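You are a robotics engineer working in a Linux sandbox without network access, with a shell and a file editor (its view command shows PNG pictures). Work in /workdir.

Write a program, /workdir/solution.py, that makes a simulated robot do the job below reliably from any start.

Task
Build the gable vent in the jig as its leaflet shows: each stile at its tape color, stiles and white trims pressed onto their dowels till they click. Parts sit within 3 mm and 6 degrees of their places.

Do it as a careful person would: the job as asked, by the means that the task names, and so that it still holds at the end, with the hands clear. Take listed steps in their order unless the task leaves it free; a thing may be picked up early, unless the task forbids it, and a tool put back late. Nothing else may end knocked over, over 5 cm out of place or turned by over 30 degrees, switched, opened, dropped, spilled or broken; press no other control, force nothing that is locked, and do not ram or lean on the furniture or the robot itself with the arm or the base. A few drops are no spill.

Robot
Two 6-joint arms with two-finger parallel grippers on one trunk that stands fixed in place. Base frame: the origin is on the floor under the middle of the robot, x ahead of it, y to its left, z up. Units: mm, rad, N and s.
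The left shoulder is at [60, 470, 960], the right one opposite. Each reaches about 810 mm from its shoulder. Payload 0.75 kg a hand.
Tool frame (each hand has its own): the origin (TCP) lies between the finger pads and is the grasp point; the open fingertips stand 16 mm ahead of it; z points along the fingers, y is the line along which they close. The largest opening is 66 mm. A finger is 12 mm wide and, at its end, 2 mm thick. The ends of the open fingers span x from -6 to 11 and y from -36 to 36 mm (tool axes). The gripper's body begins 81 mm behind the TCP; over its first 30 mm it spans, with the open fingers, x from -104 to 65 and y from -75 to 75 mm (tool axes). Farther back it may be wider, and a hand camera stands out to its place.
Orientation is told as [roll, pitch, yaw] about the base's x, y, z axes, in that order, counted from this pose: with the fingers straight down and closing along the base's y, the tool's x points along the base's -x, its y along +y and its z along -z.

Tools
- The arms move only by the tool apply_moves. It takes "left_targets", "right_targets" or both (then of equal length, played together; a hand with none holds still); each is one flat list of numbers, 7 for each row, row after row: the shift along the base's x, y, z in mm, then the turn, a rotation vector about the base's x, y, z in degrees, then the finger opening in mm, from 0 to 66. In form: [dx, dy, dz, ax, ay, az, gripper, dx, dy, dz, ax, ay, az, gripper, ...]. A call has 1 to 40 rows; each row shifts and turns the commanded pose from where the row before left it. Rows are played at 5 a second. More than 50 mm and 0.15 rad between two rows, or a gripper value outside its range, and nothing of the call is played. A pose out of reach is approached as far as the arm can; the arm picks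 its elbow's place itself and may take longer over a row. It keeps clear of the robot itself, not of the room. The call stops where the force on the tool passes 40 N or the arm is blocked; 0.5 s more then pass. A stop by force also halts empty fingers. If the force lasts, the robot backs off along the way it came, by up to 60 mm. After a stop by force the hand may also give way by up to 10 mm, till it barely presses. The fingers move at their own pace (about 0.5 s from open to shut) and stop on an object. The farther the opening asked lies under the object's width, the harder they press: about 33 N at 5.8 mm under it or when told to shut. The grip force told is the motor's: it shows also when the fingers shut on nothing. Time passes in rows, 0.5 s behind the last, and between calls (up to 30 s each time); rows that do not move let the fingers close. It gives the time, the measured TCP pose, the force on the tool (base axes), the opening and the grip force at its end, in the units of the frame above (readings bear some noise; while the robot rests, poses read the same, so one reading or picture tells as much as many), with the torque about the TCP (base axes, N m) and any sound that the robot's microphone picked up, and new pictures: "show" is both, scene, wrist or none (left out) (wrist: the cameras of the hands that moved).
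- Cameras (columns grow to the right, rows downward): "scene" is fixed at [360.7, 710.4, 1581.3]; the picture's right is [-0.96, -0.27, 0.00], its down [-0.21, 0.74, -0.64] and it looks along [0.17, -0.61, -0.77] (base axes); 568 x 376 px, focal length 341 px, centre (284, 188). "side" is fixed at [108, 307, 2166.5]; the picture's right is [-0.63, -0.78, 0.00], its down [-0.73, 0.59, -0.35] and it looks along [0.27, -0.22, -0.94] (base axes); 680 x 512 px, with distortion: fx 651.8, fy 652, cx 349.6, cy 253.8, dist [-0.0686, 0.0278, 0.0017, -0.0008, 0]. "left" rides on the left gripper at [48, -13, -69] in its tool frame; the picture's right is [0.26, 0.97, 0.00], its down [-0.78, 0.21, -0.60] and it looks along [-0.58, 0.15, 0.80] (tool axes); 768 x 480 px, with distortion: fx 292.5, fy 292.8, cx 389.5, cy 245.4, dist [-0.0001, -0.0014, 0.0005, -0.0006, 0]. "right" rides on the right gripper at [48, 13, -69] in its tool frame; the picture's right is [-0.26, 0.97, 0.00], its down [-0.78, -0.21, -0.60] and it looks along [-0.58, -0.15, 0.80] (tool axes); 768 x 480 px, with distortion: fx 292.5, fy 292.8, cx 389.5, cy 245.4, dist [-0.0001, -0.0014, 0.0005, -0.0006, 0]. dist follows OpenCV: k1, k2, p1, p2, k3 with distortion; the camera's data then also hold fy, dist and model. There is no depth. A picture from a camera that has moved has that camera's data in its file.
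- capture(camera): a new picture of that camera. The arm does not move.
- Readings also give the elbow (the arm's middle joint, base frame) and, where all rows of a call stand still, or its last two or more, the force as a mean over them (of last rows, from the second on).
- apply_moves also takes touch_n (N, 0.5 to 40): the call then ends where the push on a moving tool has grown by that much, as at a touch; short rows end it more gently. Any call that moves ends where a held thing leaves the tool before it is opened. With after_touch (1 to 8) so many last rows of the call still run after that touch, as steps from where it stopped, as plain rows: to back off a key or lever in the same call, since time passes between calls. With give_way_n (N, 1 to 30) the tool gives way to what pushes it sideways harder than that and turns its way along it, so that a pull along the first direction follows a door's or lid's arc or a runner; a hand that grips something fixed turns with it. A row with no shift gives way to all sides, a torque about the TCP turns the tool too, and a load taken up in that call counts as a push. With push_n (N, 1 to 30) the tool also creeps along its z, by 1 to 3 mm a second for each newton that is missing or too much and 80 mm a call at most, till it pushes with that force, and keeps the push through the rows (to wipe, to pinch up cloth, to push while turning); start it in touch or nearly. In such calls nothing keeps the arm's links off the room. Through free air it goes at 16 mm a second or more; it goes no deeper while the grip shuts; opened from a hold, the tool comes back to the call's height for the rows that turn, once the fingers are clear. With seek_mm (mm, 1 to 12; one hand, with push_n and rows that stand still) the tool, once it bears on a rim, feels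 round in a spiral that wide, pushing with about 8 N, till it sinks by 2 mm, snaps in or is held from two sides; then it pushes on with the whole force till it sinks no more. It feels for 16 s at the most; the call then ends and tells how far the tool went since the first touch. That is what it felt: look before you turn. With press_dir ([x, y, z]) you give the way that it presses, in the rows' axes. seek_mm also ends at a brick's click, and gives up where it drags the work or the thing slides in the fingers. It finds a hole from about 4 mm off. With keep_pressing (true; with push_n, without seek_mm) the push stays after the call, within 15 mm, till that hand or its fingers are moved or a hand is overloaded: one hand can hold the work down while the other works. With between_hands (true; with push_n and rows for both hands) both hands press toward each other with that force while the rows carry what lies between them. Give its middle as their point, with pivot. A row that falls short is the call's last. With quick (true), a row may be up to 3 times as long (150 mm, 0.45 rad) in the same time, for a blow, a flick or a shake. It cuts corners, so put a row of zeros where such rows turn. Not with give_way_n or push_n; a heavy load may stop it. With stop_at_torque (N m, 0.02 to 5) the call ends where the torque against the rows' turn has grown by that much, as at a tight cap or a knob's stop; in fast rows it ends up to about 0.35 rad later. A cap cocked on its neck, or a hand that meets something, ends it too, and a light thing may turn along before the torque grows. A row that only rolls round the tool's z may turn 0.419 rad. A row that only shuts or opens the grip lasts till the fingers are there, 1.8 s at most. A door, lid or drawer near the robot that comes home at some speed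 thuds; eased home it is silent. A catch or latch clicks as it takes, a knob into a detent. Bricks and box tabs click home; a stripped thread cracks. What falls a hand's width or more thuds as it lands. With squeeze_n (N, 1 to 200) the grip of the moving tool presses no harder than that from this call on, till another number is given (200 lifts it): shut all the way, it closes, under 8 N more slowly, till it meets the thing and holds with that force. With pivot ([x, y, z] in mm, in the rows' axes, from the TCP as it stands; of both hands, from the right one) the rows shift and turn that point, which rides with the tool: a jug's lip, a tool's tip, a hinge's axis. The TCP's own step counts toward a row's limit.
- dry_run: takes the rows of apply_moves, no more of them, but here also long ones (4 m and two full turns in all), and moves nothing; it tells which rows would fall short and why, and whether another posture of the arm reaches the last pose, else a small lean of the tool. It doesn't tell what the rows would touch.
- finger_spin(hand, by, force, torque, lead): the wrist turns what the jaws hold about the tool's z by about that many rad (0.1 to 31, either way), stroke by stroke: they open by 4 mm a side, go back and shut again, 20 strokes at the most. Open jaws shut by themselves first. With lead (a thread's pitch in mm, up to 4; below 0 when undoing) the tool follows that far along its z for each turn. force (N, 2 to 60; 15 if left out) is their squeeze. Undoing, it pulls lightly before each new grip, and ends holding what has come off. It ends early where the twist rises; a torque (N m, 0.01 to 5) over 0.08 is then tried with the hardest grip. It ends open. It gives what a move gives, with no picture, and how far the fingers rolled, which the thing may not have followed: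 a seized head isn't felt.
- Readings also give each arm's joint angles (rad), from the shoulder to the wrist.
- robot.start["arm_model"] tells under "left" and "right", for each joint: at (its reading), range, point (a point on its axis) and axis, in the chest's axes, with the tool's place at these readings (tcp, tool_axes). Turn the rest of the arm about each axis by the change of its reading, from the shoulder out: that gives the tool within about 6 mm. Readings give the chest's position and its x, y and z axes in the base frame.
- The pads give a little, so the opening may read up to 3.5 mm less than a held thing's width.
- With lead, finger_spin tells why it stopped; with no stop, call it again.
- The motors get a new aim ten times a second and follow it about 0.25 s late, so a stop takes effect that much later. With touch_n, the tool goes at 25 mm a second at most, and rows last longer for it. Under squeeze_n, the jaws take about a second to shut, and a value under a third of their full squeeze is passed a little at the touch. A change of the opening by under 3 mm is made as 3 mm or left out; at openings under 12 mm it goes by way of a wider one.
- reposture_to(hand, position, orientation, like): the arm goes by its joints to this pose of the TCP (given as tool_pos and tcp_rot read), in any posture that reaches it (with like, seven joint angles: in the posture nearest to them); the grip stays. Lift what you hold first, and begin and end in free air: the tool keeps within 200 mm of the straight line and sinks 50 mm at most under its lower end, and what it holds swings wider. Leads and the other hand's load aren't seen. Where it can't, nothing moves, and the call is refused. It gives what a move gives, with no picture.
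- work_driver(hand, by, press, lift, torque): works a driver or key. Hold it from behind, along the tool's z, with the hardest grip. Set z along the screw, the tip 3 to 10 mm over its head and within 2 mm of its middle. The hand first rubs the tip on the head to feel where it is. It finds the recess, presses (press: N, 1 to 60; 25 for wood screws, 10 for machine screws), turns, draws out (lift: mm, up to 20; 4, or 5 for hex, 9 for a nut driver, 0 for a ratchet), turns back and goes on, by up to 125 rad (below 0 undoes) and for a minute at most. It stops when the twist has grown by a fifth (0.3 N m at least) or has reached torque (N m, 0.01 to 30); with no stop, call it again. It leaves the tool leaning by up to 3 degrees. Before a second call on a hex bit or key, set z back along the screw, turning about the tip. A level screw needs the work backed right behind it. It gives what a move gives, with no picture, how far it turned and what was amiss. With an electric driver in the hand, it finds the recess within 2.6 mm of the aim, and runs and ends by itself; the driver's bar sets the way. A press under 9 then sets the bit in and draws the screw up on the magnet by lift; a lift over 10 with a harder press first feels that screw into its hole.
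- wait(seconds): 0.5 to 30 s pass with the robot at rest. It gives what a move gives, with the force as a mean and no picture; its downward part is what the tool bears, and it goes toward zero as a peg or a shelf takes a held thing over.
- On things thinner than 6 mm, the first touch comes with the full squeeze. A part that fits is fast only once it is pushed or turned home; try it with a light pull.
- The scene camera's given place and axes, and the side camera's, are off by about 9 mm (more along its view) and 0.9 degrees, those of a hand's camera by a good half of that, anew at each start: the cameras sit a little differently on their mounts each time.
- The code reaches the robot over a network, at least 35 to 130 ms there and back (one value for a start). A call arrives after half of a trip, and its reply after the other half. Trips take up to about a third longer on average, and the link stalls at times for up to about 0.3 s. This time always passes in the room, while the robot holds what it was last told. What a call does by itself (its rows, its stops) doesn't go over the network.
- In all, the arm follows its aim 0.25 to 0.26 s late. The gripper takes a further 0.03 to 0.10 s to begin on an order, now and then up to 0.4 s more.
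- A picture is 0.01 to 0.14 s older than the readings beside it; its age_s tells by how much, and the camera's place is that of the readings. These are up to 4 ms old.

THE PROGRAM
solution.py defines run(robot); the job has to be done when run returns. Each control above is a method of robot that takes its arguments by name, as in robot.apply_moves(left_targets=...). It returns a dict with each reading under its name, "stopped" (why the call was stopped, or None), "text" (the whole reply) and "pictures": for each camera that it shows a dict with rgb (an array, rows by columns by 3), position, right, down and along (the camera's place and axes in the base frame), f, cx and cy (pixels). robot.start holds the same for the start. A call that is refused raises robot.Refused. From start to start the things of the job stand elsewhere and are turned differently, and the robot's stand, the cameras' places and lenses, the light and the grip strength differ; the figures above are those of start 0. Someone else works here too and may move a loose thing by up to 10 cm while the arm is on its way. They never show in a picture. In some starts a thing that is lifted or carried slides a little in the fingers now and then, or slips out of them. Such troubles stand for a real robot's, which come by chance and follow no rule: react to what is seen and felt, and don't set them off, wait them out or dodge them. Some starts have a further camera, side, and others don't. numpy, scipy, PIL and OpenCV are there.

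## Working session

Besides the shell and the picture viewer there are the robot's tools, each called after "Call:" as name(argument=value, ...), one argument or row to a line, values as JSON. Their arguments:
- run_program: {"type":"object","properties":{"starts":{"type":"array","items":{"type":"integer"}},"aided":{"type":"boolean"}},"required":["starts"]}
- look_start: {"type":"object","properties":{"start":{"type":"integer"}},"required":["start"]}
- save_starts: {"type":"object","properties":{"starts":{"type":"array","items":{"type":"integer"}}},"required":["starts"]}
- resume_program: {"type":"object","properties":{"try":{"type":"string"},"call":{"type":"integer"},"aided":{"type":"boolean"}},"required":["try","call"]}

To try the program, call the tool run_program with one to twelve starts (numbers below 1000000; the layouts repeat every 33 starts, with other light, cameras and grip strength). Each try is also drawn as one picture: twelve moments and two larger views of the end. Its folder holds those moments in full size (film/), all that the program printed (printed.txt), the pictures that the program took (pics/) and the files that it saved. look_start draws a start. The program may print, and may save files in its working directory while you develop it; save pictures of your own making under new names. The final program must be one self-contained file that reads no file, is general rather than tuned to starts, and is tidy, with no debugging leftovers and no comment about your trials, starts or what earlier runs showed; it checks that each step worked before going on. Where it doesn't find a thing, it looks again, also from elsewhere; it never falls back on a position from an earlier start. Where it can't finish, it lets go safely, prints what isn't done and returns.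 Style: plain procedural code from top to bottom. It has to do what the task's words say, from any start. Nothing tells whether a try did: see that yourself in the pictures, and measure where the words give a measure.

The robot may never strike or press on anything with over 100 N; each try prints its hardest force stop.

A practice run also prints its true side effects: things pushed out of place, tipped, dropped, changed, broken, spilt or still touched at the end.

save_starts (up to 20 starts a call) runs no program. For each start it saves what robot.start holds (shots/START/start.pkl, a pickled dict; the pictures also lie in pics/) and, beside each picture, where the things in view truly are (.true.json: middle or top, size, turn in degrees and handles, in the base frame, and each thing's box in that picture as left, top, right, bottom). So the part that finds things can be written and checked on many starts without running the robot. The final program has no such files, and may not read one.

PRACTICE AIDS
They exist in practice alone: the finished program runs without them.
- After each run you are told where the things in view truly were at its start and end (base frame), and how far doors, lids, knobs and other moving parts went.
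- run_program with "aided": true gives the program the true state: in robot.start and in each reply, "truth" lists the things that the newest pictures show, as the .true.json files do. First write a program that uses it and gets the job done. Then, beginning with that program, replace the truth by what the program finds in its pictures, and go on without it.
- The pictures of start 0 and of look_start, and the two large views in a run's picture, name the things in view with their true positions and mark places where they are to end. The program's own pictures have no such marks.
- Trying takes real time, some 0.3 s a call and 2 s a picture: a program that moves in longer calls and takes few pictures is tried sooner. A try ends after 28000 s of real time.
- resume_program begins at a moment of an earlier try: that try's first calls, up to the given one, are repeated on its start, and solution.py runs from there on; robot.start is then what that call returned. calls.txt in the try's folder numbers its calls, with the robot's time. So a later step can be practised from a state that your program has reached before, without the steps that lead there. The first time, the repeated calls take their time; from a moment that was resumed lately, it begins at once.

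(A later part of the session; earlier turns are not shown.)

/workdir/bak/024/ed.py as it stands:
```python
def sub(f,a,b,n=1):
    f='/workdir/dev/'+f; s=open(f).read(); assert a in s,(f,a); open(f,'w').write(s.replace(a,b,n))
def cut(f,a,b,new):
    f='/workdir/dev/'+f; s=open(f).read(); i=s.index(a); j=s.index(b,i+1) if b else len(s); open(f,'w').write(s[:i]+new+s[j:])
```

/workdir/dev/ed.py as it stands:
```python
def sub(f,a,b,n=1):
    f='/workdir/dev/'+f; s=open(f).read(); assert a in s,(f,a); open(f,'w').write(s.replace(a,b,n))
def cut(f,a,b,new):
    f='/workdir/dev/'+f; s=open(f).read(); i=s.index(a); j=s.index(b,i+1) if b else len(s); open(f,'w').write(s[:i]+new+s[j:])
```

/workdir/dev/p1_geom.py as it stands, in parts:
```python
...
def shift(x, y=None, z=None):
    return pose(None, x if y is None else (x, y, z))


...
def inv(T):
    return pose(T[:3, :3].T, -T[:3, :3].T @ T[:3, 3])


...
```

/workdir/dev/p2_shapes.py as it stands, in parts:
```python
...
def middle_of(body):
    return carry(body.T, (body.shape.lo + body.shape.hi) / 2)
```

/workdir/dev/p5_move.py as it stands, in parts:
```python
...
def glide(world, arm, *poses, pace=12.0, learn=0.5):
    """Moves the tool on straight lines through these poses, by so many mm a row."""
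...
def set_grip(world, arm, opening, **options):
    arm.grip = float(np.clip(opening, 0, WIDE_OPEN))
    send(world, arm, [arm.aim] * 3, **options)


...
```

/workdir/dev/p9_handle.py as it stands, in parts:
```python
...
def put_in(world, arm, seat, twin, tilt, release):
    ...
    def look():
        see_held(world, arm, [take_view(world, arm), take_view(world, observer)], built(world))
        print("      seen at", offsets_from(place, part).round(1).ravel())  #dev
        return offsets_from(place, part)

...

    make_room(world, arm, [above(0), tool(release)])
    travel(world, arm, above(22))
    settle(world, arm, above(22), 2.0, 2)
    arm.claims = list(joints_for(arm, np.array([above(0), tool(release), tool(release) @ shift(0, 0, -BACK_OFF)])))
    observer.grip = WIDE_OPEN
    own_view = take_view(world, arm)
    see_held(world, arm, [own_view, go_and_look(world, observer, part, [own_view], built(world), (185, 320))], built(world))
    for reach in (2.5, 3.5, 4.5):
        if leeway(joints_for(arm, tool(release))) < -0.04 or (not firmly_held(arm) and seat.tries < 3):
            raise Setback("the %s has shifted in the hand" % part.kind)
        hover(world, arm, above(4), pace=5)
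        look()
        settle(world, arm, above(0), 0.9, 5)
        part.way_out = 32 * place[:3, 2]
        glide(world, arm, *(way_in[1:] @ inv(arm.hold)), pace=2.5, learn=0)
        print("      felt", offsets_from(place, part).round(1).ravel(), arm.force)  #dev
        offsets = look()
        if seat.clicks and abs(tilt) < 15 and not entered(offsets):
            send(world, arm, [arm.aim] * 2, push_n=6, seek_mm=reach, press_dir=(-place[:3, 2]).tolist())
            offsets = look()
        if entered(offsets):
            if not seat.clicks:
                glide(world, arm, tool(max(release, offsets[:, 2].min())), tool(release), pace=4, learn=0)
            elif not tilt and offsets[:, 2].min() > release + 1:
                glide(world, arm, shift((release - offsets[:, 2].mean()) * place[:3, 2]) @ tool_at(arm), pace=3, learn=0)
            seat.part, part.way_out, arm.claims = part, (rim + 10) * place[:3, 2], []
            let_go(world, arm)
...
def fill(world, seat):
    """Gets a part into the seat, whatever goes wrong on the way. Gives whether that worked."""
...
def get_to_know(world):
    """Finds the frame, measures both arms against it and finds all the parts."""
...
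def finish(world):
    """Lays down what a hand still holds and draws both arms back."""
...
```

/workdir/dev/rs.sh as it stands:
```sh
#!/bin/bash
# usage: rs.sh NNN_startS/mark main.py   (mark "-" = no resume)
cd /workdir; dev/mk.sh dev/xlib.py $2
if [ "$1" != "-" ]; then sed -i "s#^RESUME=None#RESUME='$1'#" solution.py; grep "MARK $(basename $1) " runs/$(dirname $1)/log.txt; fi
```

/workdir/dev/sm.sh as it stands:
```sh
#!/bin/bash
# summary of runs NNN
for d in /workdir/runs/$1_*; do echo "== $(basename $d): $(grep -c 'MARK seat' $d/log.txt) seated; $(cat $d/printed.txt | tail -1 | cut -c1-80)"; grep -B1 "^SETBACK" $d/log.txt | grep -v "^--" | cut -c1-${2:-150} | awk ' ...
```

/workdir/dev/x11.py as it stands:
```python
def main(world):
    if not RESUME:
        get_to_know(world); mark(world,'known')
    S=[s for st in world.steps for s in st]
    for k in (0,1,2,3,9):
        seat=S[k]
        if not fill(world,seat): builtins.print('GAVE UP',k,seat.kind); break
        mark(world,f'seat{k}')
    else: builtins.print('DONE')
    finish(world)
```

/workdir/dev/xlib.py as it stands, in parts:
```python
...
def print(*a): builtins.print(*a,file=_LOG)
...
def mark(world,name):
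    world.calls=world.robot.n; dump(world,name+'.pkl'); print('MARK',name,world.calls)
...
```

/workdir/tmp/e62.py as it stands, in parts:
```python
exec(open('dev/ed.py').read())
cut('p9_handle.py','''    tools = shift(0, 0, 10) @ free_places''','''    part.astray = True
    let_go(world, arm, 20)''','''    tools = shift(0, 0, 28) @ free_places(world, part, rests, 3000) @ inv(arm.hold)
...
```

Call:
run_program(
  starts=[75,66,71,91],
  aided=true,
)

```text
start 75: the program ran to its end; ended at 779 s after 441 calls; force stops 0; side effects: none; picture: runs/029_start75/film.png
truly, at the start (base frame, mm): end board middle [600.0, -270.0, 773.0], turned -85.0 degrees; end board middle [634.0, -267.0, 773.0], turned -85.0 degrees; cedar slat middle [431.0, -284.0, 770.0], turned -85.0 degrees; cedar slat middle [465.0, -281.0, 770.0], turned -85.0 degrees; cedar slat middle [498.0, -278.0, 770.0], turned -85.0 degrees; cedar slat middle [532.0, -276.0, 770.0], turned -85.0 degrees; cedar slat middle [566.0, -273.0, 770.0], turned -85.0 degrees; blue taped stile middle [545.0, 180.0, 767.0], turned -8.0 degrees; green taped stile middle [629.0, 240.0, 767.0], turned 180.0 degrees; long trim middle [675.0, 312.0, 749.0], turned 2.0 degrees; long trim middle [556.0, 417.0, 749.0], turned 6.0 degrees; short trim middle [527.0, -526.0, 749.0], turned -148.0 degrees; short trim middle [707.0, -428.0, 749.0], turned 62.0 degrees; slat rack middle [532.0, -276.0, 750.0], turned -85.0 degrees; screen frame middle [580.0, -20.0, 753.0], turned -90.0 degrees
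truly, at the end (base frame, mm): end board middle [581.0, -140.0, 779.0], turned -180.0 degrees; end board middle [580.0, 98.0, 779.0], turned 0.0 degrees; cedar slat middle [428.0, -284.0, 770.0], turned -86.0 degrees; cedar slat middle [462.0, -281.0, 770.0], turned -86.0 degrees; cedar slat middle [496.0, -278.0, 770.0], turned -86.0 degrees; cedar slat middle [530.0, -276.0, 770.0], turned -86.0 degrees; cedar slat middle [564.0, -273.0, 770.0], turned -86.0 degrees; blue taped stile middle [501.0, -21.0, 779.0], turned -90.0 degrees; green taped stile middle [659.0, -21.0, 779.0], turned -90.0 degrees; long trim middle [662.0, -21.0, 805.0], turned -90.0 degrees; long trim middle [556.0, 417.0, 749.0], turned 6.0 degrees; short trim middle [527.0, -526.0, 749.0], turned -148.0 degrees; short trim middle [707.0, -428.0, 749.0], turned 62.0 degrees; slat rack middle [530.0, -276.0, 750.0], turned -86.0 degrees
DONE

start 66: the program ran to its end; ended at 692 s after 436 calls; force stops 0; side effects: none; picture: runs/029_start66/film.png
truly, at the start (base frame, mm): end board middle [638.0, -321.0, 773.0], turned -103.0 degrees; end board middle [671.0, -328.0, 773.0], turned -103.0 degrees; cedar slat middle [472.0, -283.0, 770.0], turned -103.0 degrees; cedar slat middle [505.0, -291.0, 770.0], turned -103.0 degrees; cedar slat middle [538.0, -298.0, 770.0], turned -103.0 degrees; cedar slat middle [571.0, -306.0, 770.0], turned -103.0 degrees; cedar slat middle [605.0, -313.0, 770.0], turned -103.0 degrees; blue taped stile middle [594.0, 169.0, 767.0], turned 0.0 degrees; green taped stile middle [642.0, 236.0, 767.0], turned 11.0 degrees; long trim middle [563.0, 323.0, 749.0], turned -3.0 degrees; long trim middle [556.0, 429.0, 749.0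], turned 162.0 degrees; short trim middle [509.0, -491.0, 749.0], turned 172.0 degrees; short trim middle [639.0, -486.0, 749.0], turned -94.0 degrees; slat rack middle [571.0, -306.0, 750.0], turned -103.0 degrees; screen frame middle [580.0, -20.0, 753.0], turned -90.0 degrees
truly, at the end (base frame, mm): end board middle [579.0, -140.0, 779.0], turned 180.0 degrees; end board middle [580.0, 98.0, 779.0], turned 0.0 degrees; cedar slat middle [468.0, -283.0, 770.0], turned -103.0 degrees; cedar slat middle [501.0, -290.0, 770.0], turned -103.0 degrees; cedar slat middle [534.0, -298.0, 770.0], turned -103.0 degrees; cedar slat middle [567.0, -305.0, 770.0], turned -103.0 degrees; cedar slat middle [601.0, -313.0, 770.0], turned -103.0 degrees; blue taped stile middle [501.0, -21.0, 779.0], turned -90.0 degrees; green taped stile middle [659.0, -21.0, 779.0], turned -90.0 degrees; long trim middle [563.0, 323.0, 749.0], turned -3.0 degrees; long trim middle [662.0, -21.0, 805.0], turned 90.0 degrees; short trim middle [509.0, -491.0, 749.0], turned 172.0 degrees; short trim middle [639.0, -486.0, 749.0], turned -94.0 degrees; slat rack middle [567.0, -305.0, 750.0], turned -103.0 degrees
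DONE

start 71: the program ran to its end; ended at 610 s after 314 calls; force stops 0; side effects: none; picture: runs/029_start71/film.png
truly, at the start (base frame, mm): end board middle [653.0, -244.0, 773.0], turned -92.0 degrees; end board middle [687.0, -245.0, 773.0], turned -92.0 degrees; cedar slat middle [483.0, -239.0, 770.0], turned -92.0 degrees; cedar slat middle [517.0, -240.0, 770.0], turned -92.0 degrees; cedar slat middle [551.0, -241.0, 770.0], turned -92.0 degrees; cedar slat middle [585.0, -242.0, 770.0], turned -92.0 degrees; cedar slat middle [619.0, -243.0, 770.0], turned -92.0 degrees; blue taped stile middle [707.0, 239.0, 767.0], turned -7.0 degrees; green taped stile middle [624.0, 299.0, 767.0], turned 2.0 degrees; long trim middle [535.0, 390.0, 749.0], turned 180.0 degrees; long trim middle [551.0, 533.0, 749.0], turned 18.0 degrees; short trim middle [553.0, -364.0, 749.0], turned 10.0 degrees; short trim middle [572.0, -475.0, 749.0], turned 0.0 degrees; slat rack middle [585.0, -242.0, 750.0], turned -92.0 degrees; screen frame middle [580.0, 30.0, 753.0], turned -90.0 degrees
truly, at the end (base frame, mm): end board middle [579.0, -90.0, 779.0], turned 180.0 degrees; end board middle [581.0, 149.0, 779.0], turned 0.0 degrees; cedar slat middle [482.0, -238.0, 770.0], turned -92.0 degrees; cedar slat middle [516.0, -240.0, 770.0], turned -92.0 degrees; cedar slat middle [550.0, -241.0, 770.0], turned -92.0 degrees; cedar slat middle [584.0, -242.0, 770.0], turned -92.0 degrees; cedar slat middle [618.0, -243.0, 770.0], turned -92.0 degrees; blue taped stile middle [501.0, 30.0, 779.0], turned -90.0 degrees; green taped stile middle [659.0, 29.0, 779.0], turned -90.0 degrees; long trim middle [535.0, 390.0, 749.0], turned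 180.0 degrees; long trim middle [662.0, 29.0, 805.0], turned -90.0 degrees; short trim middle [553.0, -364.0, 749.0], turned 10.0 degrees; short trim middle [572.0, -475.0, 749.0], turned 0.0 degrees; slat rack middle [584.0, -242.0, 750.0], turned -92.0 degrees
DONE

start 91: the program ran to its end; ended at 623 s after 319 calls; force stops 0; side effects: none; picture: runs/029_start91/film.png
truly, at the start (base frame, mm): end board middle [607.0, -180.0, 773.0], turned -80.0 degrees; end board middle [640.0, -174.0, 773.0], turned -80.0 degrees; cedar slat middle [440.0, -210.0, 770.0], turned -80.0 degrees; cedar slat middle [473.0, -204.0, 770.0], turned -80.0 degrees; cedar slat middle [506.0, -198.0, 770.0], turned -80.0 degrees; cedar slat middle [540.0, -192.0, 770.0], turned -80.0 degrees; cedar slat middle [573.0, -186.0, 770.0], turned -80.0 degrees; blue taped stile middle [599.0, 263.0, 767.0], turned -1.0 degrees; green taped stile middle [609.0, 340.0, 767.0], turned -1.0 degrees; long trim middle [583.0, 394.0, 749.0], turned 2.0 degrees; long trim middle [601.0, 500.0, 749.0], turned -8.0 degrees; short trim middle [517.0, -372.0, 749.0], turned 151.0 degrees; short trim middle [746.0, -279.0, 749.0], turned -135.0 degrees; slat rack middle [540.0, -192.0, 750.0], turned -80.0 degrees; screen frame middle [580.0, 80.0, 753.0], turned -90.0 degrees
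truly, at the end (base frame, mm): end board middle [579.0, -39.0, 779.0], turned -180.0 degrees; end board middle [579.0, 199.0, 779.0], turned 0.0 degrees; cedar slat middle [439.0, -210.0, 770.0], turned -80.0 degrees; cedar slat middle [472.0, -204.0, 770.0], turned -80.0 degrees; cedar slat middle [506.0, -198.0, 770.0], turned -80.0 degrees; cedar slat middle [539.0, -192.0, 770.0], turned -80.0 degrees; cedar slat middle [573.0, -186.0, 770.0], turned -80.0 degrees; blue taped stile middle [500.0, 80.0, 779.0], turned -90.0 degrees; green taped stile middle [658.0, 80.0, 779.0], turned -90.0 degrees; long trim middle [583.0, 394.0, 749.0], turned 2.0 degrees; long trim middle [661.0, 80.0, 805.0], turned -90.0 degrees; short trim middle [517.0, -372.0, 749.0], turned 151.0 degrees; short trim middle [746.0, -279.0, 749.0], turned -135.0 degrees; slat rack middle [539.0, -192.0, 750.0], turned -80.0 degrees
DONE
```

```bash
cd /workdir; dev/sm.sh 029 110; for s in 75 66 71 91; do echo == $s; grep -v " fit \| search \| spot \| sight \| rack \[" runs/029_start$s/log.txt | cut -c1-120 | awk '/MARK seat3/{p=1} p' | grep -v "hold change\|resting\|holes\|closed\|slip guess\|SETB\|press\|felt" | head -24; done
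```

```text
== 029_start66: 5 seated; DONE
    long trim: the long trim does not go in @ 352 142
== 029_start71: 5 seated; DONE
== 029_start75: 5 seated; DONE
== 029_start91: 5 seated; DONE
    green stile: the green stile has slipped out of the left hand @ 67 74
== 75
MARK seat3 335
  plan long trim left w40x-20a30 21.9 pick up 335
  plan long trim left w40x-20a30 21.9 pass 348
  plan long trim right w40x60a-40 17.0 put in 368
      entry 0.0 24.0 5.0
      seen at [-0.4  2.2 16.3 -0.4  1.3 16.7]
      seen at [-11.3   2.9  12.  -11.3   2.6  11.1]
      seen at [-0.5 -0.6 16.1 -0.5 -0.5 16.1]
      seen at [-1.8 -0.2  9.8 -1.8  0.6  8.8]
      seen at [-0.8 -0.3 15.6 -0.8 -0.1 15.7]
      seen at [-0.7 -0.3  8.9 -0.7  0.2  8. ]
      seated at [0.6 0.8 1.4 0.6 1.2 1. ] [0.3 0.1 0.1]
      push at 0 cost 4.4 lean 53
  >> 431 heard: snap
      seated at [0.4 0.3 0.4 0.4 1.2 0.2] [0.1 0.1 0.3]
MARK seat9 437
== 66
MARK seat3 289
  plan long trim left w40x100a-40 23.4 pick up 289
  plan long trim left w40x100a-40 22.4 put in 297
      entry 1.0 24.0 5.0
      seen at [ 0.1  0.7 17.5  0.1  0.7 17.4]
      seen at [ 1.4  1.5  9.5  1.4  1.3 10.3]
      seen at [-0.7  1.4 17.4 -0.7  1.5 16.7]
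      seen at [ 1.3  0.5  8.   1.2 -0.   9.4]
      seen at [ 0.2  0.9 17.   0.2  0.9 16.7]
      seen at [ 1.4  3.2 10.6  1.4  2.5 11.6]
long trim: the long trim does not go in
  plan long trim left w40x-100a40 27.9 put in 354
      entry 0.0 24.0 5.0
      seen at [-0.9 -0.3 14.9 -0.9  0.4 14.4]
      seen at [ 2.6  2.4  9.9  2.6  2.7 12.7]
      seen at [ 0.2 -0.5 15.3  0.2 -0.5 14.3]
      seen at [ 1.7  4.1 12.7  1.7  3.  13.6]
      seen at [ 0.3 -0.6 16.   0.3 -0.9 15.3]
      seen at [ 0.3  0.2  8.1  0.3 -0.2  9.3]
      seated at [-0.  -0.3  1.8 -0.   0.   1.8] [ 0.5 -0.   0.1]
      push at 0 cost 4.9 lean 53
  >> 425 heard: snap
      seated at [ 0.7 -0.4  0.8  0.7 -0.5  0.6] [-0.6  0.1 -0. ]
MARK seat9 432
== 71
MARK seat3 254
  plan long trim left w40x-60a40 18.4 pick up 254
  plan long trim left w40x-60a40 17.0 put in 268
      entry 0.0 24.0 5.0
      seen at [ 0.4 -0.9 15.3  0.4 -1.6 15.3]
      seen at [0.4 0.4 7.8 0.4 0.4 9.1]
      seated at [ 0.1 -0.2  1.8  0.1  0.5  1.5] [0.4 0.1 0.2]
      push at 0 cost 4.4 lean 51
  >> 302 left hand out of reach, approached as far as the arm can: row 11 (row 11: joint 2 at its end (1 is at the shoul
      seated at [ 0.7  0.6  0.6  0.7 -0.2  0.5] [ 0.6  0.  -0.3]
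MARK seat9 310
== 91
MARK seat3 266
  plan long trim left w40x20a-30 16.1 pick up 266
  plan long trim left w40x20a-30 14.9 put in 277
      entry 1.0 24.0 5.0
      seen at [ 0.6  0.8 16.8  0.6  0.7 17.1]
      seen at [0.6 0.1 7.2 0.6 0.2 7.6]
      seated at [0.5 0.4 1.3 0.5 0.8 1.6] [ 0.3 -0.1  0.1]
      push at 0 cost 2.6 lean 48
  >> 308 heard: snap
      seated at [0.5 0.6 0.2 0.5 0.2 0.9] [ 0.5 -0.2 -0.1]
MARK seat9 315
```

```bash
cd /workdir; cat > tmp/e63.py <<'E'
exec(open('dev/ed.py').read())
sub('p9_handle.py','''    for reach in (2.5, 3.5, 4.5):
''','''    drift = np.zeros(3)
    for reach in (2.5, 3.0, 3.5, 4.5):
''')
sub('p9_handle.py','''        glide(world, arm, *(way_in[1:] @ inv(arm.hold)), pace=2.5, learn=0)
''','''        glide(world, arm, *(shift(-place[:3, :3] @ drift) @ way_in[1:] @ inv(arm.hold)), pace=2.5, learn=0)
''')
sub('p9_handle.py','''        offsets = look()
        if seat.clicks and abs''','''        offsets = look()
        drift = np.clip(drift + 0.5 * seat.clicks * offsets.mean(0) * (1, 1, 0), -1.5, 1.5)
        if seat.clicks and abs''')
E
python3 tmp/e63.py; cat > dev/x12.py <<'E'
_swing=swing
def swing(world,arm,goal):
    if arm.held is not None and arm.held.kind not in world.drops and world.luck.random()<0.55:
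        world.drops.add(arm.held.kind)
        f=min(1.0,world.luck.uniform(0.1,1.3)); _swing(world,arm,arm.q+f*(goal-arm.q))
        print('DROP',arm.held.kind,middle_of(arm.held),round(f,2))
        set_grip(world,arm,arm.width+14); set_grip(world,arm,0)
    _swing(world,arm,goal)
def main(world):
    world.drops=set()
    get_to_know(world); mark(world,'known')
    world.luck=np.random.default_rng(int(abs(world.arms[0].errors[0])*1e6))
    for k,seat in enumerate([s for st in world.steps for s in st]):
        if not fill(world,seat): builtins.print('GAVE UP',k,seat.kind); break
        mark(world,f'seat{k}')
    else: builtins.print('DONE')
    finish(world)
E
dev/rs.sh - dev/x12.py
```

```text
(no output)
```

Call:
run_program(
  starts=[100,102,105,110],
  aided=true,
)

```text
start 100: the program ran to its end; ended at 1168 s after 661 calls; force stops 0; side effects: none; picture: runs/030_start100/film.png
truly, at the start (base frame, mm): end board middle [522.0, -299.0, 773.0], turned -96.0 degrees; end board middle [556.0, -303.0, 773.0], turned -96.0 degrees; cedar slat middle [353.0, -282.0, 770.0], turned -96.0 degrees; cedar slat middle [387.0, -285.0, 770.0], turned -96.0 degrees; cedar slat middle [421.0, -289.0, 770.0], turned -96.0 degrees; cedar slat middle [454.0, -292.0, 770.0], turned -96.0 degrees; cedar slat middle [488.0, -296.0, 770.0], turned -96.0 degrees; blue taped stile middle [437.0, 195.0, 767.0], turned -1.0 degrees; green taped stile middle [388.0, 247.0, 767.0], turned 1.0 degrees; long trim middle [460.0, 338.0, 749.0], turned 14.0 degrees; long trim middle [441.0, 493.0, 749.0], turned 10.0 degrees; short trim middle [321.0, -501.0, 749.0], turned 34.0 degrees; short trim middle [682.0, -337.0, 749.0], turned 139.0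 degrees; slat rack middle [454.0, -292.0, 750.0], turned -96.0 degrees; screen frame middle [430.0, -20.0, 753.0], turned -90.0 degrees
truly, at the end (base frame, mm): end board middle [431.0, -139.0, 779.0], turned 180.0 degrees; end board middle [431.0, 99.0, 779.0], turned 0.0 degrees; cedar slat middle [432.0, -22.0, 772.0], turned 0.0 degrees; cedar slat middle [431.0, -102.0, 772.0], turned 0.0 degrees; cedar slat middle [574.0, -302.0, 771.0], turned -88.0 degrees; cedar slat middle [596.0, -303.0, 776.0], turned -88.0 degrees; cedar slat middle [431.0, -62.0, 772.0], turned 180.0 degrees; blue taped stile middle [352.0, -20.0, 779.0], turned -90.0 degrees; green taped stile middle [510.0, -21.0, 779.0], turned -90.0 degrees; long trim middle [495.0, 406.0, 749.0], turned 14.0 degrees; long trim middle [441.0, 493.0, 749.0], turned 10.0 degrees; short trim middle [321.0, -501.0, 749.0], turned 34.0 degrees; short trim middle [756.0, -348.0, 749.0], turned 92.0 degrees; slat rack middle [610.0, -301.0, 750.0], turned -88.0 degrees
GAVE UP 7 slat

start 102: the program ran to its end; ended at 1987 s after 1100 calls; force stops 1, the hardest at 40 N; side effects: none; picture: runs/030_start102/film.png
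truly, at the start (base frame, mm): end board middle [599.0, -234.0, 773.0], turned -93.0 degrees; end board middle [633.0, -236.0, 773.0], turned -93.0 degrees; cedar slat middle [429.0, -225.0, 770.0], turned -93.0 degrees; cedar slat middle [463.0, -227.0, 770.0], turned -93.0 degrees; cedar slat middle [497.0, -228.0, 770.0], turned -93.0 degrees; cedar slat middle [531.0, -230.0, 770.0], turned -93.0 degrees; cedar slat middle [565.0, -232.0, 770.0], turned -93.0 degrees; blue taped stile middle [493.0, 295.0, 767.0], turned 0.0 degrees; green taped stile middle [504.0, 344.0, 767.0], turned 0.0 degrees; long trim middle [479.0, 434.0, 749.0], turned 17.0 degrees; long trim middle [637.0, 534.0, 749.0], turned -176.0 degrees; short trim middle [413.0, -385.0, 749.0], turned -43.0 degrees; short trim middle [689.0, -352.0, 749.0], turned 7.0 degrees; slat rack middle [531.0, -230.0, 750.0], turned -93.0 degrees; screen frame middle [530.0, 80.0, 753.0], turned -90.0 degrees
truly, at the end (base frame, mm): end board middle [530.0, -39.0, 779.0], turned 0.0 degrees; end board middle [530.0, 198.0, 779.0], turned -180.0 degrees; cedar slat middle [531.0, -2.0, 772.0], turned 0.0 degrees; cedar slat middle [531.0, 38.0, 772.0], turned 0.0 degrees; cedar slat middle [531.0, 78.0, 772.0], turned -180.0 degrees; cedar slat middle [531.0, 118.0, 772.0], turned -180.0 degrees; cedar slat middle [530.0, 158.0, 772.0], turned -180.0 degrees; blue taped stile middle [452.0, 79.0, 779.0], turned -90.0 degrees; green taped stile middle [610.0, 79.0, 779.0], turned -90.0 degrees; long trim middle [613.0, 79.0, 805.0], turned -90.0 degrees; long trim middle [449.0, 79.0, 805.0], turned 90.0 degrees; short trim middle [530.0, 198.0, 805.0], turned 0.0 degrees; short trim middle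 [530.0, -39.0, 805.0], turned 0.0 degrees; slat rack middle [524.0, -231.0, 750.0], turned -93.0 degrees
DONE

start 105: the program ran to its end; ended at 2687 s after 1524 calls; force stops 0; side effects: none; picture: runs/030_start105/film.png
truly, at the start (base frame, mm): end board middle [584.0, -222.0, 773.0], turned -94.0 degrees; end board middle [618.0, -224.0, 773.0], turned -94.0 degrees; cedar slat middle [414.0, -210.0, 770.0], turned -94.0 degrees; cedar slat middle [448.0, -212.0, 770.0], turned -94.0 degrees; cedar slat middle [482.0, -215.0, 770.0], turned -94.0 degrees; cedar slat middle [516.0, -217.0, 770.0], turned -94.0 degrees; cedar slat middle [550.0, -219.0, 770.0], turned -94.0 degrees; blue taped stile middle [484.0, 305.0, 767.0], turned 0.0 degrees; green taped stile middle [480.0, 344.0, 767.0], turned 0.0 degrees; long trim middle [533.0, 407.0, 749.0], turned 5.0 degrees; long trim middle [651.0, 523.0, 749.0], turned 16.0 degrees; short trim middle [355.0, -414.0, 749.0], turned 66.0 degrees; short trim middle [567.0, -419.0, 749.0], turned 36.0 degrees; screen frame middle [480.0, 80.0, 753.0], turned -90.0 degrees; slat rack middle [516.0, -217.0, 750.0], turned -94.0 degrees
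truly, at the end (base frame, mm): end board middle [513.0, -90.0, 758.0], turned 128.0 degrees; end board middle [481.0, -40.0, 792.0], turned -180.0 degrees; cedar slat middle [408.0, -210.0, 770.0], turned -94.0 degrees; cedar slat middle [442.0, -213.0, 770.0], turned -94.0 degrees; cedar slat middle [476.0, -215.0, 770.0], turned -94.0 degrees; cedar slat middle [510.0, -217.0, 770.0], turned -94.0 degrees; cedar slat middle [543.0, -232.0, 770.0], turned -95.0 degrees; blue taped stile middle [401.0, 79.0, 779.0], turned -90.0 degrees; green taped stile middle [559.0, 80.0, 779.0], turned -90.0 degrees; long trim middle [533.0, 407.0, 749.0], turned 5.0 degrees; long trim middle [651.0, 523.0, 749.0], turned 16.0 degrees; short trim middle [355.0, -414.0, 749.0], turned 66.0 degrees; short trim middle [567.0, -419.0, 749.0], turned 36.0 degrees; slat rack middle [510.0, -217.0, 750.0], turned -94.0 degrees
GAVE UP 2 end board

start 110: the program ran to its end; ended at 3976 s after 2263 calls; force stops 2, the hardest at 50 N; side effects: gv frame was pushed out of place; picture: runs/030_start110/film.png
truly, at the start (base frame, mm): end board middle [487.0, -243.0, 773.0], turned -86.0 degrees; end board middle [521.0, -241.0, 773.0], turned -86.0 degrees; cedar slat middle [318.0, -256.0, 770.0], turned -86.0 degrees; cedar slat middle [352.0, -254.0, 770.0], turned -86.0 degrees; cedar slat middle [386.0, -251.0, 770.0], turned -86.0 degrees; cedar slat middle [419.0, -248.0, 770.0], turned -86.0 degrees; cedar slat middle [453.0, -246.0, 770.0], turned -86.0 degrees; blue taped stile middle [412.0, 221.0, 767.0], turned 3.0 degrees; green taped stile middle [491.0, 282.0, 767.0], turned 1.0 degrees; long trim middle [427.0, 360.0, 749.0], turned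 -7.0 degrees; long trim middle [405.0, 519.0, 749.0], turned 10.0 degrees; short trim middle [354.0, -452.0, 749.0], turned -51.0 degrees; short trim middle [641.0, -411.0, 749.0], turned -173.0 degrees; slat rack middle [419.0, -248.0, 750.0], turned -86.0 degrees; screen frame middle [430.0, 30.0, 753.0], turned -90.0 degrees; gable vent leaflet middle [738.0, 7.0, 873.0], turned -106.0 degrees
truly, at the end (base frame, mm): end board middle [428.0, 164.0, 767.0], turned 6.0 degrees; end board middle [444.0, -142.0, 790.0], turned 0.0 degrees; cedar slat middle [419.0, 87.0, 782.0], turned -38.0 degrees; cedar slat middle [444.0, -66.0, 780.0], turned 0.0 degrees; cedar slat middle [339.0, -259.0, 770.0], turned -79.0 degrees; cedar slat middle [372.0, -252.0, 770.0], turned -79.0 degrees; cedar slat middle [487.0, -534.0, 744.0], turned 89.0 degrees; blue taped stile middle [366.0, -24.0, 785.0], turned -90.0 degrees; green taped stile middle [524.0, -24.0, 786.0], turned -90.0 degrees; long trim middle [427.0, 360.0, 749.0], turned -7.0 degrees; long trim middle [405.0, 519.0, 749.0], turned 10.0 degrees; short trim middle [354.0, -452.0, 749.0], turned -51.0 degrees; short trim middle [641.0, -411.0, 749.0], turned -173.0 degrees; slat rack middle [372.0, -253.0, 750.0], turned -79.0 degrees
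GAVE UP 4 slat
```

```bash
cd /workdir; for s in 100 102; do echo == $s; grep -v " fit \| search \| spot \| sight \| rack \[" runs/030_start$s/log.txt | awk '/MARK known/{p=1} p' | grep -v "hold change\|resting.*True\|holes\|closed\|slip guess\|press\|felt\|guess\|seen at\|seated at\|entry\|push at\|heard: snap\|first touch" | cut -c1-125 | uniq | head -75; done
```

```text
== 100
MARK known 115
  plan green stile left w22x-16a30 2.2 pick up 115
  plan green stile left w22x-16a30 2.0 put in 126
DROP green stile [366.01 243.32 962.16] 0.9
green stile: the green stile has slipped out of the left hand
SETBACK 130 79 [([366.0, 262.0, 751.0], 13, [740.0, 762.0])]
   again green stile True [363.47 251.18 751.86] 12.526720155514777
  plan green stile left w44x0a90 7.2 pick up 165
  plan green stile left w44x0a90 7.2 pass 177
  plan green stile right w22x36a-40 2.0 put in 192
MARK seat0 234
  plan blue stile left w22x3a30 0.2 pick up 234
  plan blue stile left w22x3a30 0.2 put in 247
MARK seat1 282
  plan end board right w12x0a0 0.5 pick up 282
  plan end board right w12x0a0 0.3 put in 294
DROP end board [ 426.4  -144.76  848.48] 1.0
end board: the end board has slipped out of the right hand
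SETBACK 300 182 [([428.0, -139.0, 805.0], 0, [763.0, 846.0]), ([555.0, -303.0, 773.0], -96, [746.0, 800.0])]
   again end board True [ 424.04 -144.77  800.44] -0.35668453734954475
  plan end board right w12x-3a-30 0.1 pick up 314
  plan end board right w12x-3a-30 0.1 put in 327
MARK seat2 352
  plan end board right w12x49a-50 4.5 pick up 352
  plan end board right w12x49a-50 4.5 pass 367
  plan end board left w12x4a40 0.1 put in 383
MARK seat3 409
  plan slat right w8x-4a-40 1.6 pick up 409
  plan slat right w8x-4a-40 1.6 put in 421
DROP slat [ 450.79 -301.08  847.76] 0.23
slat: the slat has slipped out of the right hand
SETBACK 426 228 [([351.0, -281.0, 770.0], -96, [746.0, 795.0]), ([385.0, -285.0, 770.0], -96, [746.0, 795.0]), ([416.0, -288.
   again slat True [ 431.06 -297.7   776.51] 83.76797310622683
  plan slat right w8x-14a40 1.9 pick up 440
  plan slat right w8x-14a40 1.9 put in 449
MARK seat4 479
  plan slat right w8x31a-50 3.1 pick up 479
  plan slat right w8x31a-50 3.0 put in 493
MARK seat5 526
  plan slat right w8x40a30 4.1 pick up 526
  plan slat right w8x40a30 4.1 pass 537
  plan slat left w8x0a180 0.5 put in 560
MARK seat6 584
  shove right 114.44375159619523 [ 431.06 -297.7   776.51] 83.76797310622683 -> [ 572.71 -312.99  793.62] 83.76797310622683
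   again slat True [ 589.08 -308.21  774.99] 91.50263278804387
  plan slat right w8x40a30 3.8 pick up 608
      resting slat [-0.1  0.   0.  -0.   0.  -0. ] False
slat: the slat is no longer where it was
SETBACK 610 284 [([432.0, -22.0, 772.0], 0, [751.0, 793.0]), ([431.0, -102.0, 772.0], 0, [751.0, 793.0]), ([574.0, -302.0, 77
   again slat True [339.37 -52.62 767.64] 88.18267147015321
slat: no way found to bring the slat to its seat
SETBACK 643 304 [([432.0, -22.0, 772.0], 0, [751.0, 793.0]), ([431.0, -102.0, 772.0], 0, [751.0, 793.0]), ([574.0, -302.0, 77
slat: no way found to bring the slat to its seat
SETBACK 644 304 [([432.0, -22.0, 772.0], 0, [751.0, 793.0]), ([431.0, -102.0, 772.0], 0, [751.0, 793.0]), ([574.0, -302.0, 77
slat: no way found to bring the slat to its seat
SETBACK 645 304 [([432.0, -22.0, 772.0], 0, [751.0, 793.0]), ([431.0, -102.0, 772.0], 0, [751.0, 793.0]), ([574.0, -302.0, 77
slat: no way found to bring the slat to its seat
SETBACK 646 304 [([432.0, -22.0, 772.0], 0, [751.0, 793.0]), ([431.0, -102.0, 772.0], 0, [751.0, 793.0]), ([574.0, -302.0, 77
slat: no way found to bring the slat to its seat
SETBACK 647 304 [([432.0, -22.0, 772.0], 0, [751.0, 793.0]), ([431.0, -102.0, 772.0], 0, [751.0, 793.0]), ([574.0, -302.0, 77
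slat: no way found to bring the slat to its seat
SETBACK 648 304 [([432.0, -22.0, 772.0], 0, [751.0, 793.0]), ([431.0, -102.0, 772.0], 0, [751.0, 793.0]), ([574.0, -302.0, 77
slat: no way found to bring the slat to its seat
SETBACK 649 304 [([432.0, -22.0, 772.0], 0, [751.0, 793.0]), ([431.0, -102.0, 772.0], 0, [751.0, 793.0]), ([574.0, -302.0, 77
slat: no way found to bring the slat to its seat
SETBACK 650 304 [([432.0, -22.0, 772.0], 0, [751.0, 793.0]), ([431.0, -102.0, 772.0], 0, [751.0, 793.0]), ([574.0, -302.0, 77
slat: no way found to bring the slat to its seat
SETBACK 651 304 [([432.0, -22.0, 772.0], 0, [751.0, 793.0]), ([431.0, -102.0, 772.0], 0, [751.0, 793.0]), ([574.0, -302.0, 77
slat: no way found to bring the slat to its seat
SETBACK 652 304 [([432.0, -22.0, 772.0], 0, [751.0, 793.0]), ([431.0, -102.0, 772.0], 0, [751.0, 793.0]), ([574.0, -302.0, 77
slat: no way found to bring the slat to its seat
SETBACK 653 304 [([432.0, -22.0, 772.0], 0, [751.0, 793.0]), ([431.0, -102.0, 772.0], 0, [751.0, 793.0]), ([574.0, -302.0, 77
slat: no way found to bring the slat to its seat
SETBACK 654 304 [([432.0, -22.0, 772.0], 0, [751.0, 793.0]), ([431.0, -102.0, 772.0], 0, [751.0, 793.0]), ([574.0, -302.0, 77
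slat: no way found to bring the slat to its seat
== 102
MARK known 57
  plan green stile left w22x-36a40 6.5 pick up 57
  plan green stile left w22x-36a40 5.3 put in 66
DROP green stile [480.29 353.02 950.47] 0.83
  >> 68 heard: thud
green stile: the green stile has slipped out of the left hand
SETBACK 70 74 [([480.0, 368.0, 767.0], 4, [740.0, 794.0])]
   again green stile True [479.03 363.82 762.61] 4.083750875538065
  plan green stile left w22x-36a40 8.0 pick up 84
  plan green stile left w22x-36a40 7.3 put in 94
MARK seat0 140
  plan blue stile left w22x2a20 0.2 pick up 140
  plan blue stile left w22x2a20 0.2 put in 150
DROP blue stile [469.64 292.59 863.24] 1.0
  >> 153 heard: thud
blue stile: the blue stile has slipped out of the left hand
SETBACK 155 124 [([459.0, 219.0, 763.0], -12, [752.0, 774.0])]
   again blue stile True [459.26 220.51 763.18] -12.382258271774813
  plan blue stile left w44x0a180 7.6 pick up 169
  plan blue stile left w44x0a180 7.6 pass 177
  plan blue stile right w22x36a-40 2.0 put in 191
MARK seat1 220
  plan end board right w12x-3a-30 1.2 pick up 220
  plan end board right w12x-3a-30 0.2 put in 235
DROP end board [ 590.15 -239.09  847.03] 1.0
end board: the end board has slipped out of the right hand
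SETBACK 239 170 [([610.0, -237.0, 777.0], -93, [753.0, 801.0]), ([631.0, -236.0, 773.0], -93, [746.0, 801.0])]
   again end board True [ 603.31 -240.5   772.16] -93.3900704941977
  plan end board right w6x-35a0 10.1 pick up 253
  plan end board right w6x-35a0 10.1 put in 266
MARK seat2 318
  plan end board right w6x36a-31 8.4 pick up 318
      resting end board [-0.  -1.3 -1.5  0.1  0.9 -0.8] False
end board: the end board is no longer where it was
SETBACK 320 209 [([530.0, -40.0, 779.0], 0, [752.0, 806.0]), ([527.0, -9.0, 805.0], 7, [794.0, 816.0])]
   again end board True [523.88  -7.54 803.94] -172.71428246481207
  plan end board right w44x1a-90 6.2 pick up 333
  plan end board right w44x1a-90 6.1 pass 347
  plan end board left w12x-14a40 0.6 put in 365
MARK seat3 388
  plan slat right w8x-22a-30 4.3 pick up 388
  plan slat right w8x-22a-30 4.3 pass 401
DROP slat [ 421.84 -226.41  857.98] 1.0
slat: the slat has slipped out of the right hand
SETBACK 405 245 [([425.0, -221.0, 770.0], -93, [746.0, 795.0]), ([460.0, -227.0, 770.0], -93, [746.0, 795.0]), ([493.0, -252.
   again slat True [ 423.16 -224.61  769.97] 86.40337820025604
  plan slat right w8x40a150 3.9 pick up 419
  plan slat right w8x40a150 3.9 pass 430
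  plan slat left w8x-1a-10 0.3 put in 449
MARK seat4 474
  plan slat right w8x-34a20 4.0 pick up 474
  plan slat right w8x-34a20 4.0 pass 486
  plan slat left w8x0a180 0.3 put in 503
MARK seat5 526
  plan slat right w8x-40a-30 4.2 pick up 526
  plan slat right w8x-40a-30 4.2 pass 539
  plan slat left w8x0a180 0.5 put in 559
MARK seat6 587
  plan slat right w8x-40a-30 3.9 pick up 587
  plan slat right w8x-40a-30 3.9 pass 600
  plan slat left w8x0a180 0.3 put in 617
MARK seat7 643
  plan slat right w8x-40a-30 5.5 pick up 643
  plan slat right w8x-40a-30 5.5 pass 655
  plan slat left w8x0a180 1.9 put in 675
MARK seat8 697
  plan long trim left w40x-40a40 7.9 pick up 697
  plan long trim left w40x-40a40 7.3 put in 706
MARK seat9 754
  plan long trim left w40x-0a20 3.0 pick up 754
  plan long trim left w40x-0a20 3.0 put in 762
DROP long trim [622.49 460.06 947.93] 0.13
  >> 767 heard: thud
long trim: the long trim has slipped out of the left hand
SETBACK 769 346 [([611.0, 79.0, 805.0], -90, [796.0, 814.0]), ([619.0, 472.0, 749.0], 168, [740.0, 758.0])]
```

```bash
cd /workdir; cat > dev/ev.sh <<'E'
#!/bin/bash
# events of a run: ev.sh NNN_startS [first line] [count] [width]
grep -v " fit \| search \| spot \| sight \| rack \[" /workdir/runs/$1/log.txt | awk '/MARK known/{p=1} p' | grep -v "hold change\|resting.*True\|holes\|closed\|slip guess\|press\|felt\|guess\|seen at\|seated at\|entry\|push at\|heard: snap\|first touch" | awk '/^SETBACK/{print "   @",$2,$3,(ENVIRON["T"]?substr($0,index($0,"[")):"");next}{print}' | cut -c1-${4:-125} | uniq | tail -n +${2:-1} | head -${3:-70}
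E
chmod +x dev/ev.sh; T=1 dev/ev.sh 030_start105 1 75 135; echo =======; T=1 dev/ev.sh 030_start110 1 70 135
```

```text
MARK known 62
  plan green stile left w22x-20a20 5.0 pick up 62
  plan green stile left w22x-20a20 4.8 put in 74
DROP green stile [576.4  135.5  824.79] 0.77
green stile: the green stile has slipped out of the left hand
   @ 79 73 [([558.0, 135.0, 779.0], -59, [752.0, 806.0])]
   again green stile True [561.57 130.75 772.34] -59.619550757319516
  plan green stile left w22x-16a30 1.4 pick up 93
  plan green stile left w22x-16a30 1.4 put in 103
MARK seat0 143
  plan blue stile left w22x2a20 0.2 pick up 143
  plan blue stile left w22x2a20 0.2 put in 156
DROP blue stile [487.83 304.89 835.27] 0.19
blue stile: the blue stile has slipped out of the left hand
   @ 160 125 [([483.0, 309.0, 767.0], -1, [740.0, 794.0])]
   again blue stile True [487.64 305.14 760.22] -1.4102322029840684
  plan blue stile left w22x2a20 0.3 pick up 174
  plan blue stile left w22x2a20 0.2 put in 185
MARK seat1 224
  plan end board right w12x-2a-20 1.1 pick up 224
  plan end board right w12x-2a-20 0.2 put in 236
DROP end board [469.8  -57.78 947.95] 0.89
  >> 241 heard: thud
end board: the end board has slipped out of the right hand
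   @ 243 174 [([528.0, -82.0, 756.0], 123, [740.0, 773.0]), ([617.0, -224.0, 773.0], -94, [746.0, 800.0])]
   again end board True [527.06 -86.44 754.33] -56.947723586351295
  plan end board right w12x14a-30 1.9 pick up 257
  plan end board right w12x14a-30 0.6 put in 272
end board: the end board is not home
   @ 362 210 [([526.0, -83.0, 758.0], 123, [752.0, 764.0]), ([480.0, -39.0, 791.0], -180, [764.0, 818.0])]
  plan end board right w12x3a30 0.1 pick up 363
  plan end board right w12x3a30 0.1 put in 382
end board: the end board is not home
   @ 453 229 [([524.0, -83.0, 758.0], 123, [752.0, 764.0]), ([478.0, -40.0, 791.0], 180, [764.0, 818.0])]
  plan end board right w12x2a20 0.2 pick up 454
  plan end board right w12x2a20 0.2 put in 469
end board: the end board is not home
   @ 545 248 [([524.0, -83.0, 758.0], 124, [752.0, 764.0]), ([479.0, -39.0, 791.0], 180, [764.0, 818.0])]
  plan end board right w12x-14a30 0.6 pick up 546
  plan end board right w12x-14a30 0.6 put in 561
end board: the end board is not home
   @ 642 267 [([523.0, -82.0, 758.0], 123, [752.0, 764.0]), ([480.0, -39.0, 791.0], 180, [764.0, 818.0])]
  plan end board right w12x-14a40 0.6 pick up 643
  plan end board right w12x-14a40 0.6 put in 657
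end board: the end board is not home
   @ 738 286 [([522.0, -83.0, 758.0], 122, [752.0, 764.0]), ([481.0, -39.0, 793.0], 180, [762.0, 823.0])]
  plan end board right w12x-16a20 0.6 pick up 739
  plan end board right w12x-16a20 0.6 put in 751
end board: the end board is not home
   @ 836 305 [([520.0, -85.0, 758.0], 123, [752.0, 764.0]), ([480.0, -39.0, 793.0], 180, [762.0, 823.0])]
  plan end board right w12x5a50 0.8 pick up 837
  plan end board right w12x5a50 0.8 put in 857
end board: the end board is not home
   @ 934 324 [([519.0, -86.0, 758.0], 122, [752.0, 764.0]), ([481.0, -39.0, 791.0], -180, [764.0, 818.0])]
  plan end board right w12x-32a30 1.1 pick up 935
  plan end board right w12x-32a30 1.1 put in 947
end board: the end board is not home
   @ 1035 343 [([518.0, -87.0, 758.0], 121, [752.0, 764.0]), ([481.0, -38.0, 792.0], 180, [762.0, 823.0])]
  plan end board right w12x-32a40 1.1 pick up 1036
  plan end board right w12x-32a40 1.1 put in 1048
end board: the end board is not home
   @ 1125 362 [([514.0, -89.0, 758.0], 126, [752.0, 764.0]), ([481.0, -39.0, 792.0], -180, [762.0, 823.0])]
  plan end board right w12x40a30 1.1 pick up 1126
  plan end board right w12x40a30 1.1 put in 1138
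  >> 1164 stopped in row 4 (right hand): the held thing left the tool; the commanded pose is now the measured one
end board: stopped in row 4 (right hand): the held thing left the tool; the commanded pose is now the measured one
   @ 1164 373 [([513.0, -89.0, 758.0], 127, [752.0, 764.0]), ([479.0, -40.0, 791.0], 180, [764.0, 818.0])]
end board: the end board is not home
   @ 1234 383 [([513.0, -90.0, 758.0], 127, [752.0, 764.0]), ([479.0, -40.0, 792.0], 180, [762.0, 823.0])]
  plan end board right w12x-17a10 1.0 pick up 1235
  plan end board right w12x-17a10 1.0 put in 1249
end board: the end board is not home
   @ 1331 402 [([513.0, -90.0, 758.0], 127, [752.0, 764.0]), ([480.0, -39.0, 792.0], 180, [761.0, 822.0])]
  plan end board right w12x-34a20 1.1 pick up 1332
  plan end board right w12x-34a20 1.1 put in 1342
=======
MARK known 58
  plan green stile left w22x2a20 0.8 pick up 58
  plan green stile left w22x2a20 0.7 put in 67
MARK seat0 101
  plan blue stile left w22x2a20 0.3 pick up 101
  plan blue stile left w22x2a20 0.2 put in 114
DROP blue stile [359.52  73.24 860.66] 0.8
blue stile: the blue stile has slipped out of the left hand
   @ 120 87 [([347.0, 64.0, 779.0], -52, [752.0, 806.0])]
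   again blue stile True [343.96  67.45 773.05] -51.71322900483235
  plan blue stile left w22x-1a-10 0.3 pick up 134
  plan blue stile left w22x-1a-10 0.3 put in 144
MARK seat1 181
  plan end board right w12x0a0 0.5 pick up 181
  plan end board right w12x0a0 0.3 put in 196
DROP end board [ 487.99 -239.23  855.12] 1.0
  >> 199 heard: thud
end board: the end board has slipped out of the right hand
   @ 201 128 [([487.0, -244.0, 773.0], -86, [746.0, 800.0]), ([521.0, -241.0, 773.0], -86, [746.0, 800.0])]
   again end board True [ 487.91 -238.18  766.44] 94.91876125877191
  plan end board right w12x0a0 0.3 pick up 215
  plan end board right w12x0a0 0.3 put in 225
MARK seat2 246
  plan end board right w12x-58a-150 4.0 pick up 246
  plan end board right w12x-58a-150 4.0 pass 262
  plan end board left w12x-3a-30 0.1 put in 281
end board: the end board is not home
   @ 356 182 [([431.0, 149.0, 779.0], 0, [752.0, 806.0]), ([430.0, -89.0, 779.0], 0, [752.0, 806.0])]
  plan end board left w12x3a30 0.1 pick up 357
  plan end board left w12x3a30 0.1 put in 368
end board: the end board is not home
   @ 441 201 [([431.0, 148.0, 779.0], 0, [752.0, 806.0]), ([430.0, -90.0, 779.0], 0, [752.0, 806.0])]
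  plan end board left w12x-2a-20 0.2 pick up 442
  plan end board left w12x-2a-20 0.2 put in 455
end board: the end board is not home
   @ 546 224 [([437.0, 145.0, 788.0], 2, [761.0, 815.0]), ([442.0, -94.0, 788.0], 1, [761.0, 815.0])]
  plan end board left w12x2a20 0.2 pick up 547
  plan end board left w12x2a20 0.2 put in 558
end board: the end board does not go in
   @ 612 245 [([436.0, 148.0, 836.0], 1, [793.0, 879.0]), ([444.0, -97.0, 788.0], -1, [761.0, 815.0])]
  plan end board left w12x-11a70 7.2 pass 614
  plan end board right w12x32a-150 3.9 pass 637
  plan end board left w12x0a0 0.3 put in 655
end board: the end board does not go in
   @ 703 273 [([432.0, 147.0, 837.0], -1, [793.0, 882.0]), ([444.0, -97.0, 788.0], -1, [761.0, 815.0])]
  plan end board left w12x6a60 7.2 pass 705
  plan end board right w12x50a-150 4.2 pass 730
  plan end board left w12x-1a-10 0.3 put in 752
  >> 821 left hand out of reach, approached as far as the arm can: row 11 (row 11: the arm would meet the other arm; short by 4.0 mm an
end board: out of reach
   @ 821 301 [([430.0, 148.0, 833.0], -1, [785.0, 881.0]), ([443.0, -98.0, 788.0], 0, [761.0, 815.0])]
  plan end board left w12x-30a60 7.6 pass 824
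  plan end board right w12x18a180 4.0 pass 844
  plan end board left w12x-14a30 0.6 put in 863
end board: the end board does not go in
   @ 916 329 [([437.0, 148.0, 835.0], 0, [791.0, 878.0]), ([446.0, -102.0, 788.0], 0, [761.0, 815.0])]
  plan end board left w12x-11a70 7.4 pass 918
  plan end board right w12x31a-50 4.1 pass 943
  plan end board left w12x-14a40 0.6 put in 958
  >> 1003 stops so far: 1, the hardest at 46 N | stopped in row 14 (left hand): the force on the tool passed its limit at 46 N (the rea
end board: stopped in row 14 (left hand): the force on the tool passed its limit at 46 N (the readings are from after the stop); the co
   @ 1003 355 [([431.0, 141.0, 824.0], 0, [795.0, 853.0]), ([445.0, -100.0, 788.0], 1, [761.0, 815.0])]
  >> 1005 stops so far: 1, the hardest at 46 N
  plan end board left w12x-11a90 7.4 pass 1005
  >> 1006 stops so far: 1, the hardest at 46 N
  >> 1007 stops so far: 1, the hardest at 46 N
  >> 1008 stops so far: 1, the hardest at 46 N
  >> 1009 stops so far: 1, the hardest at 46 N
  >> 1010 stops so far: 1, the hardest at 46 N
  >> 1011 stops so far: 1, the hardest at 46 N
```

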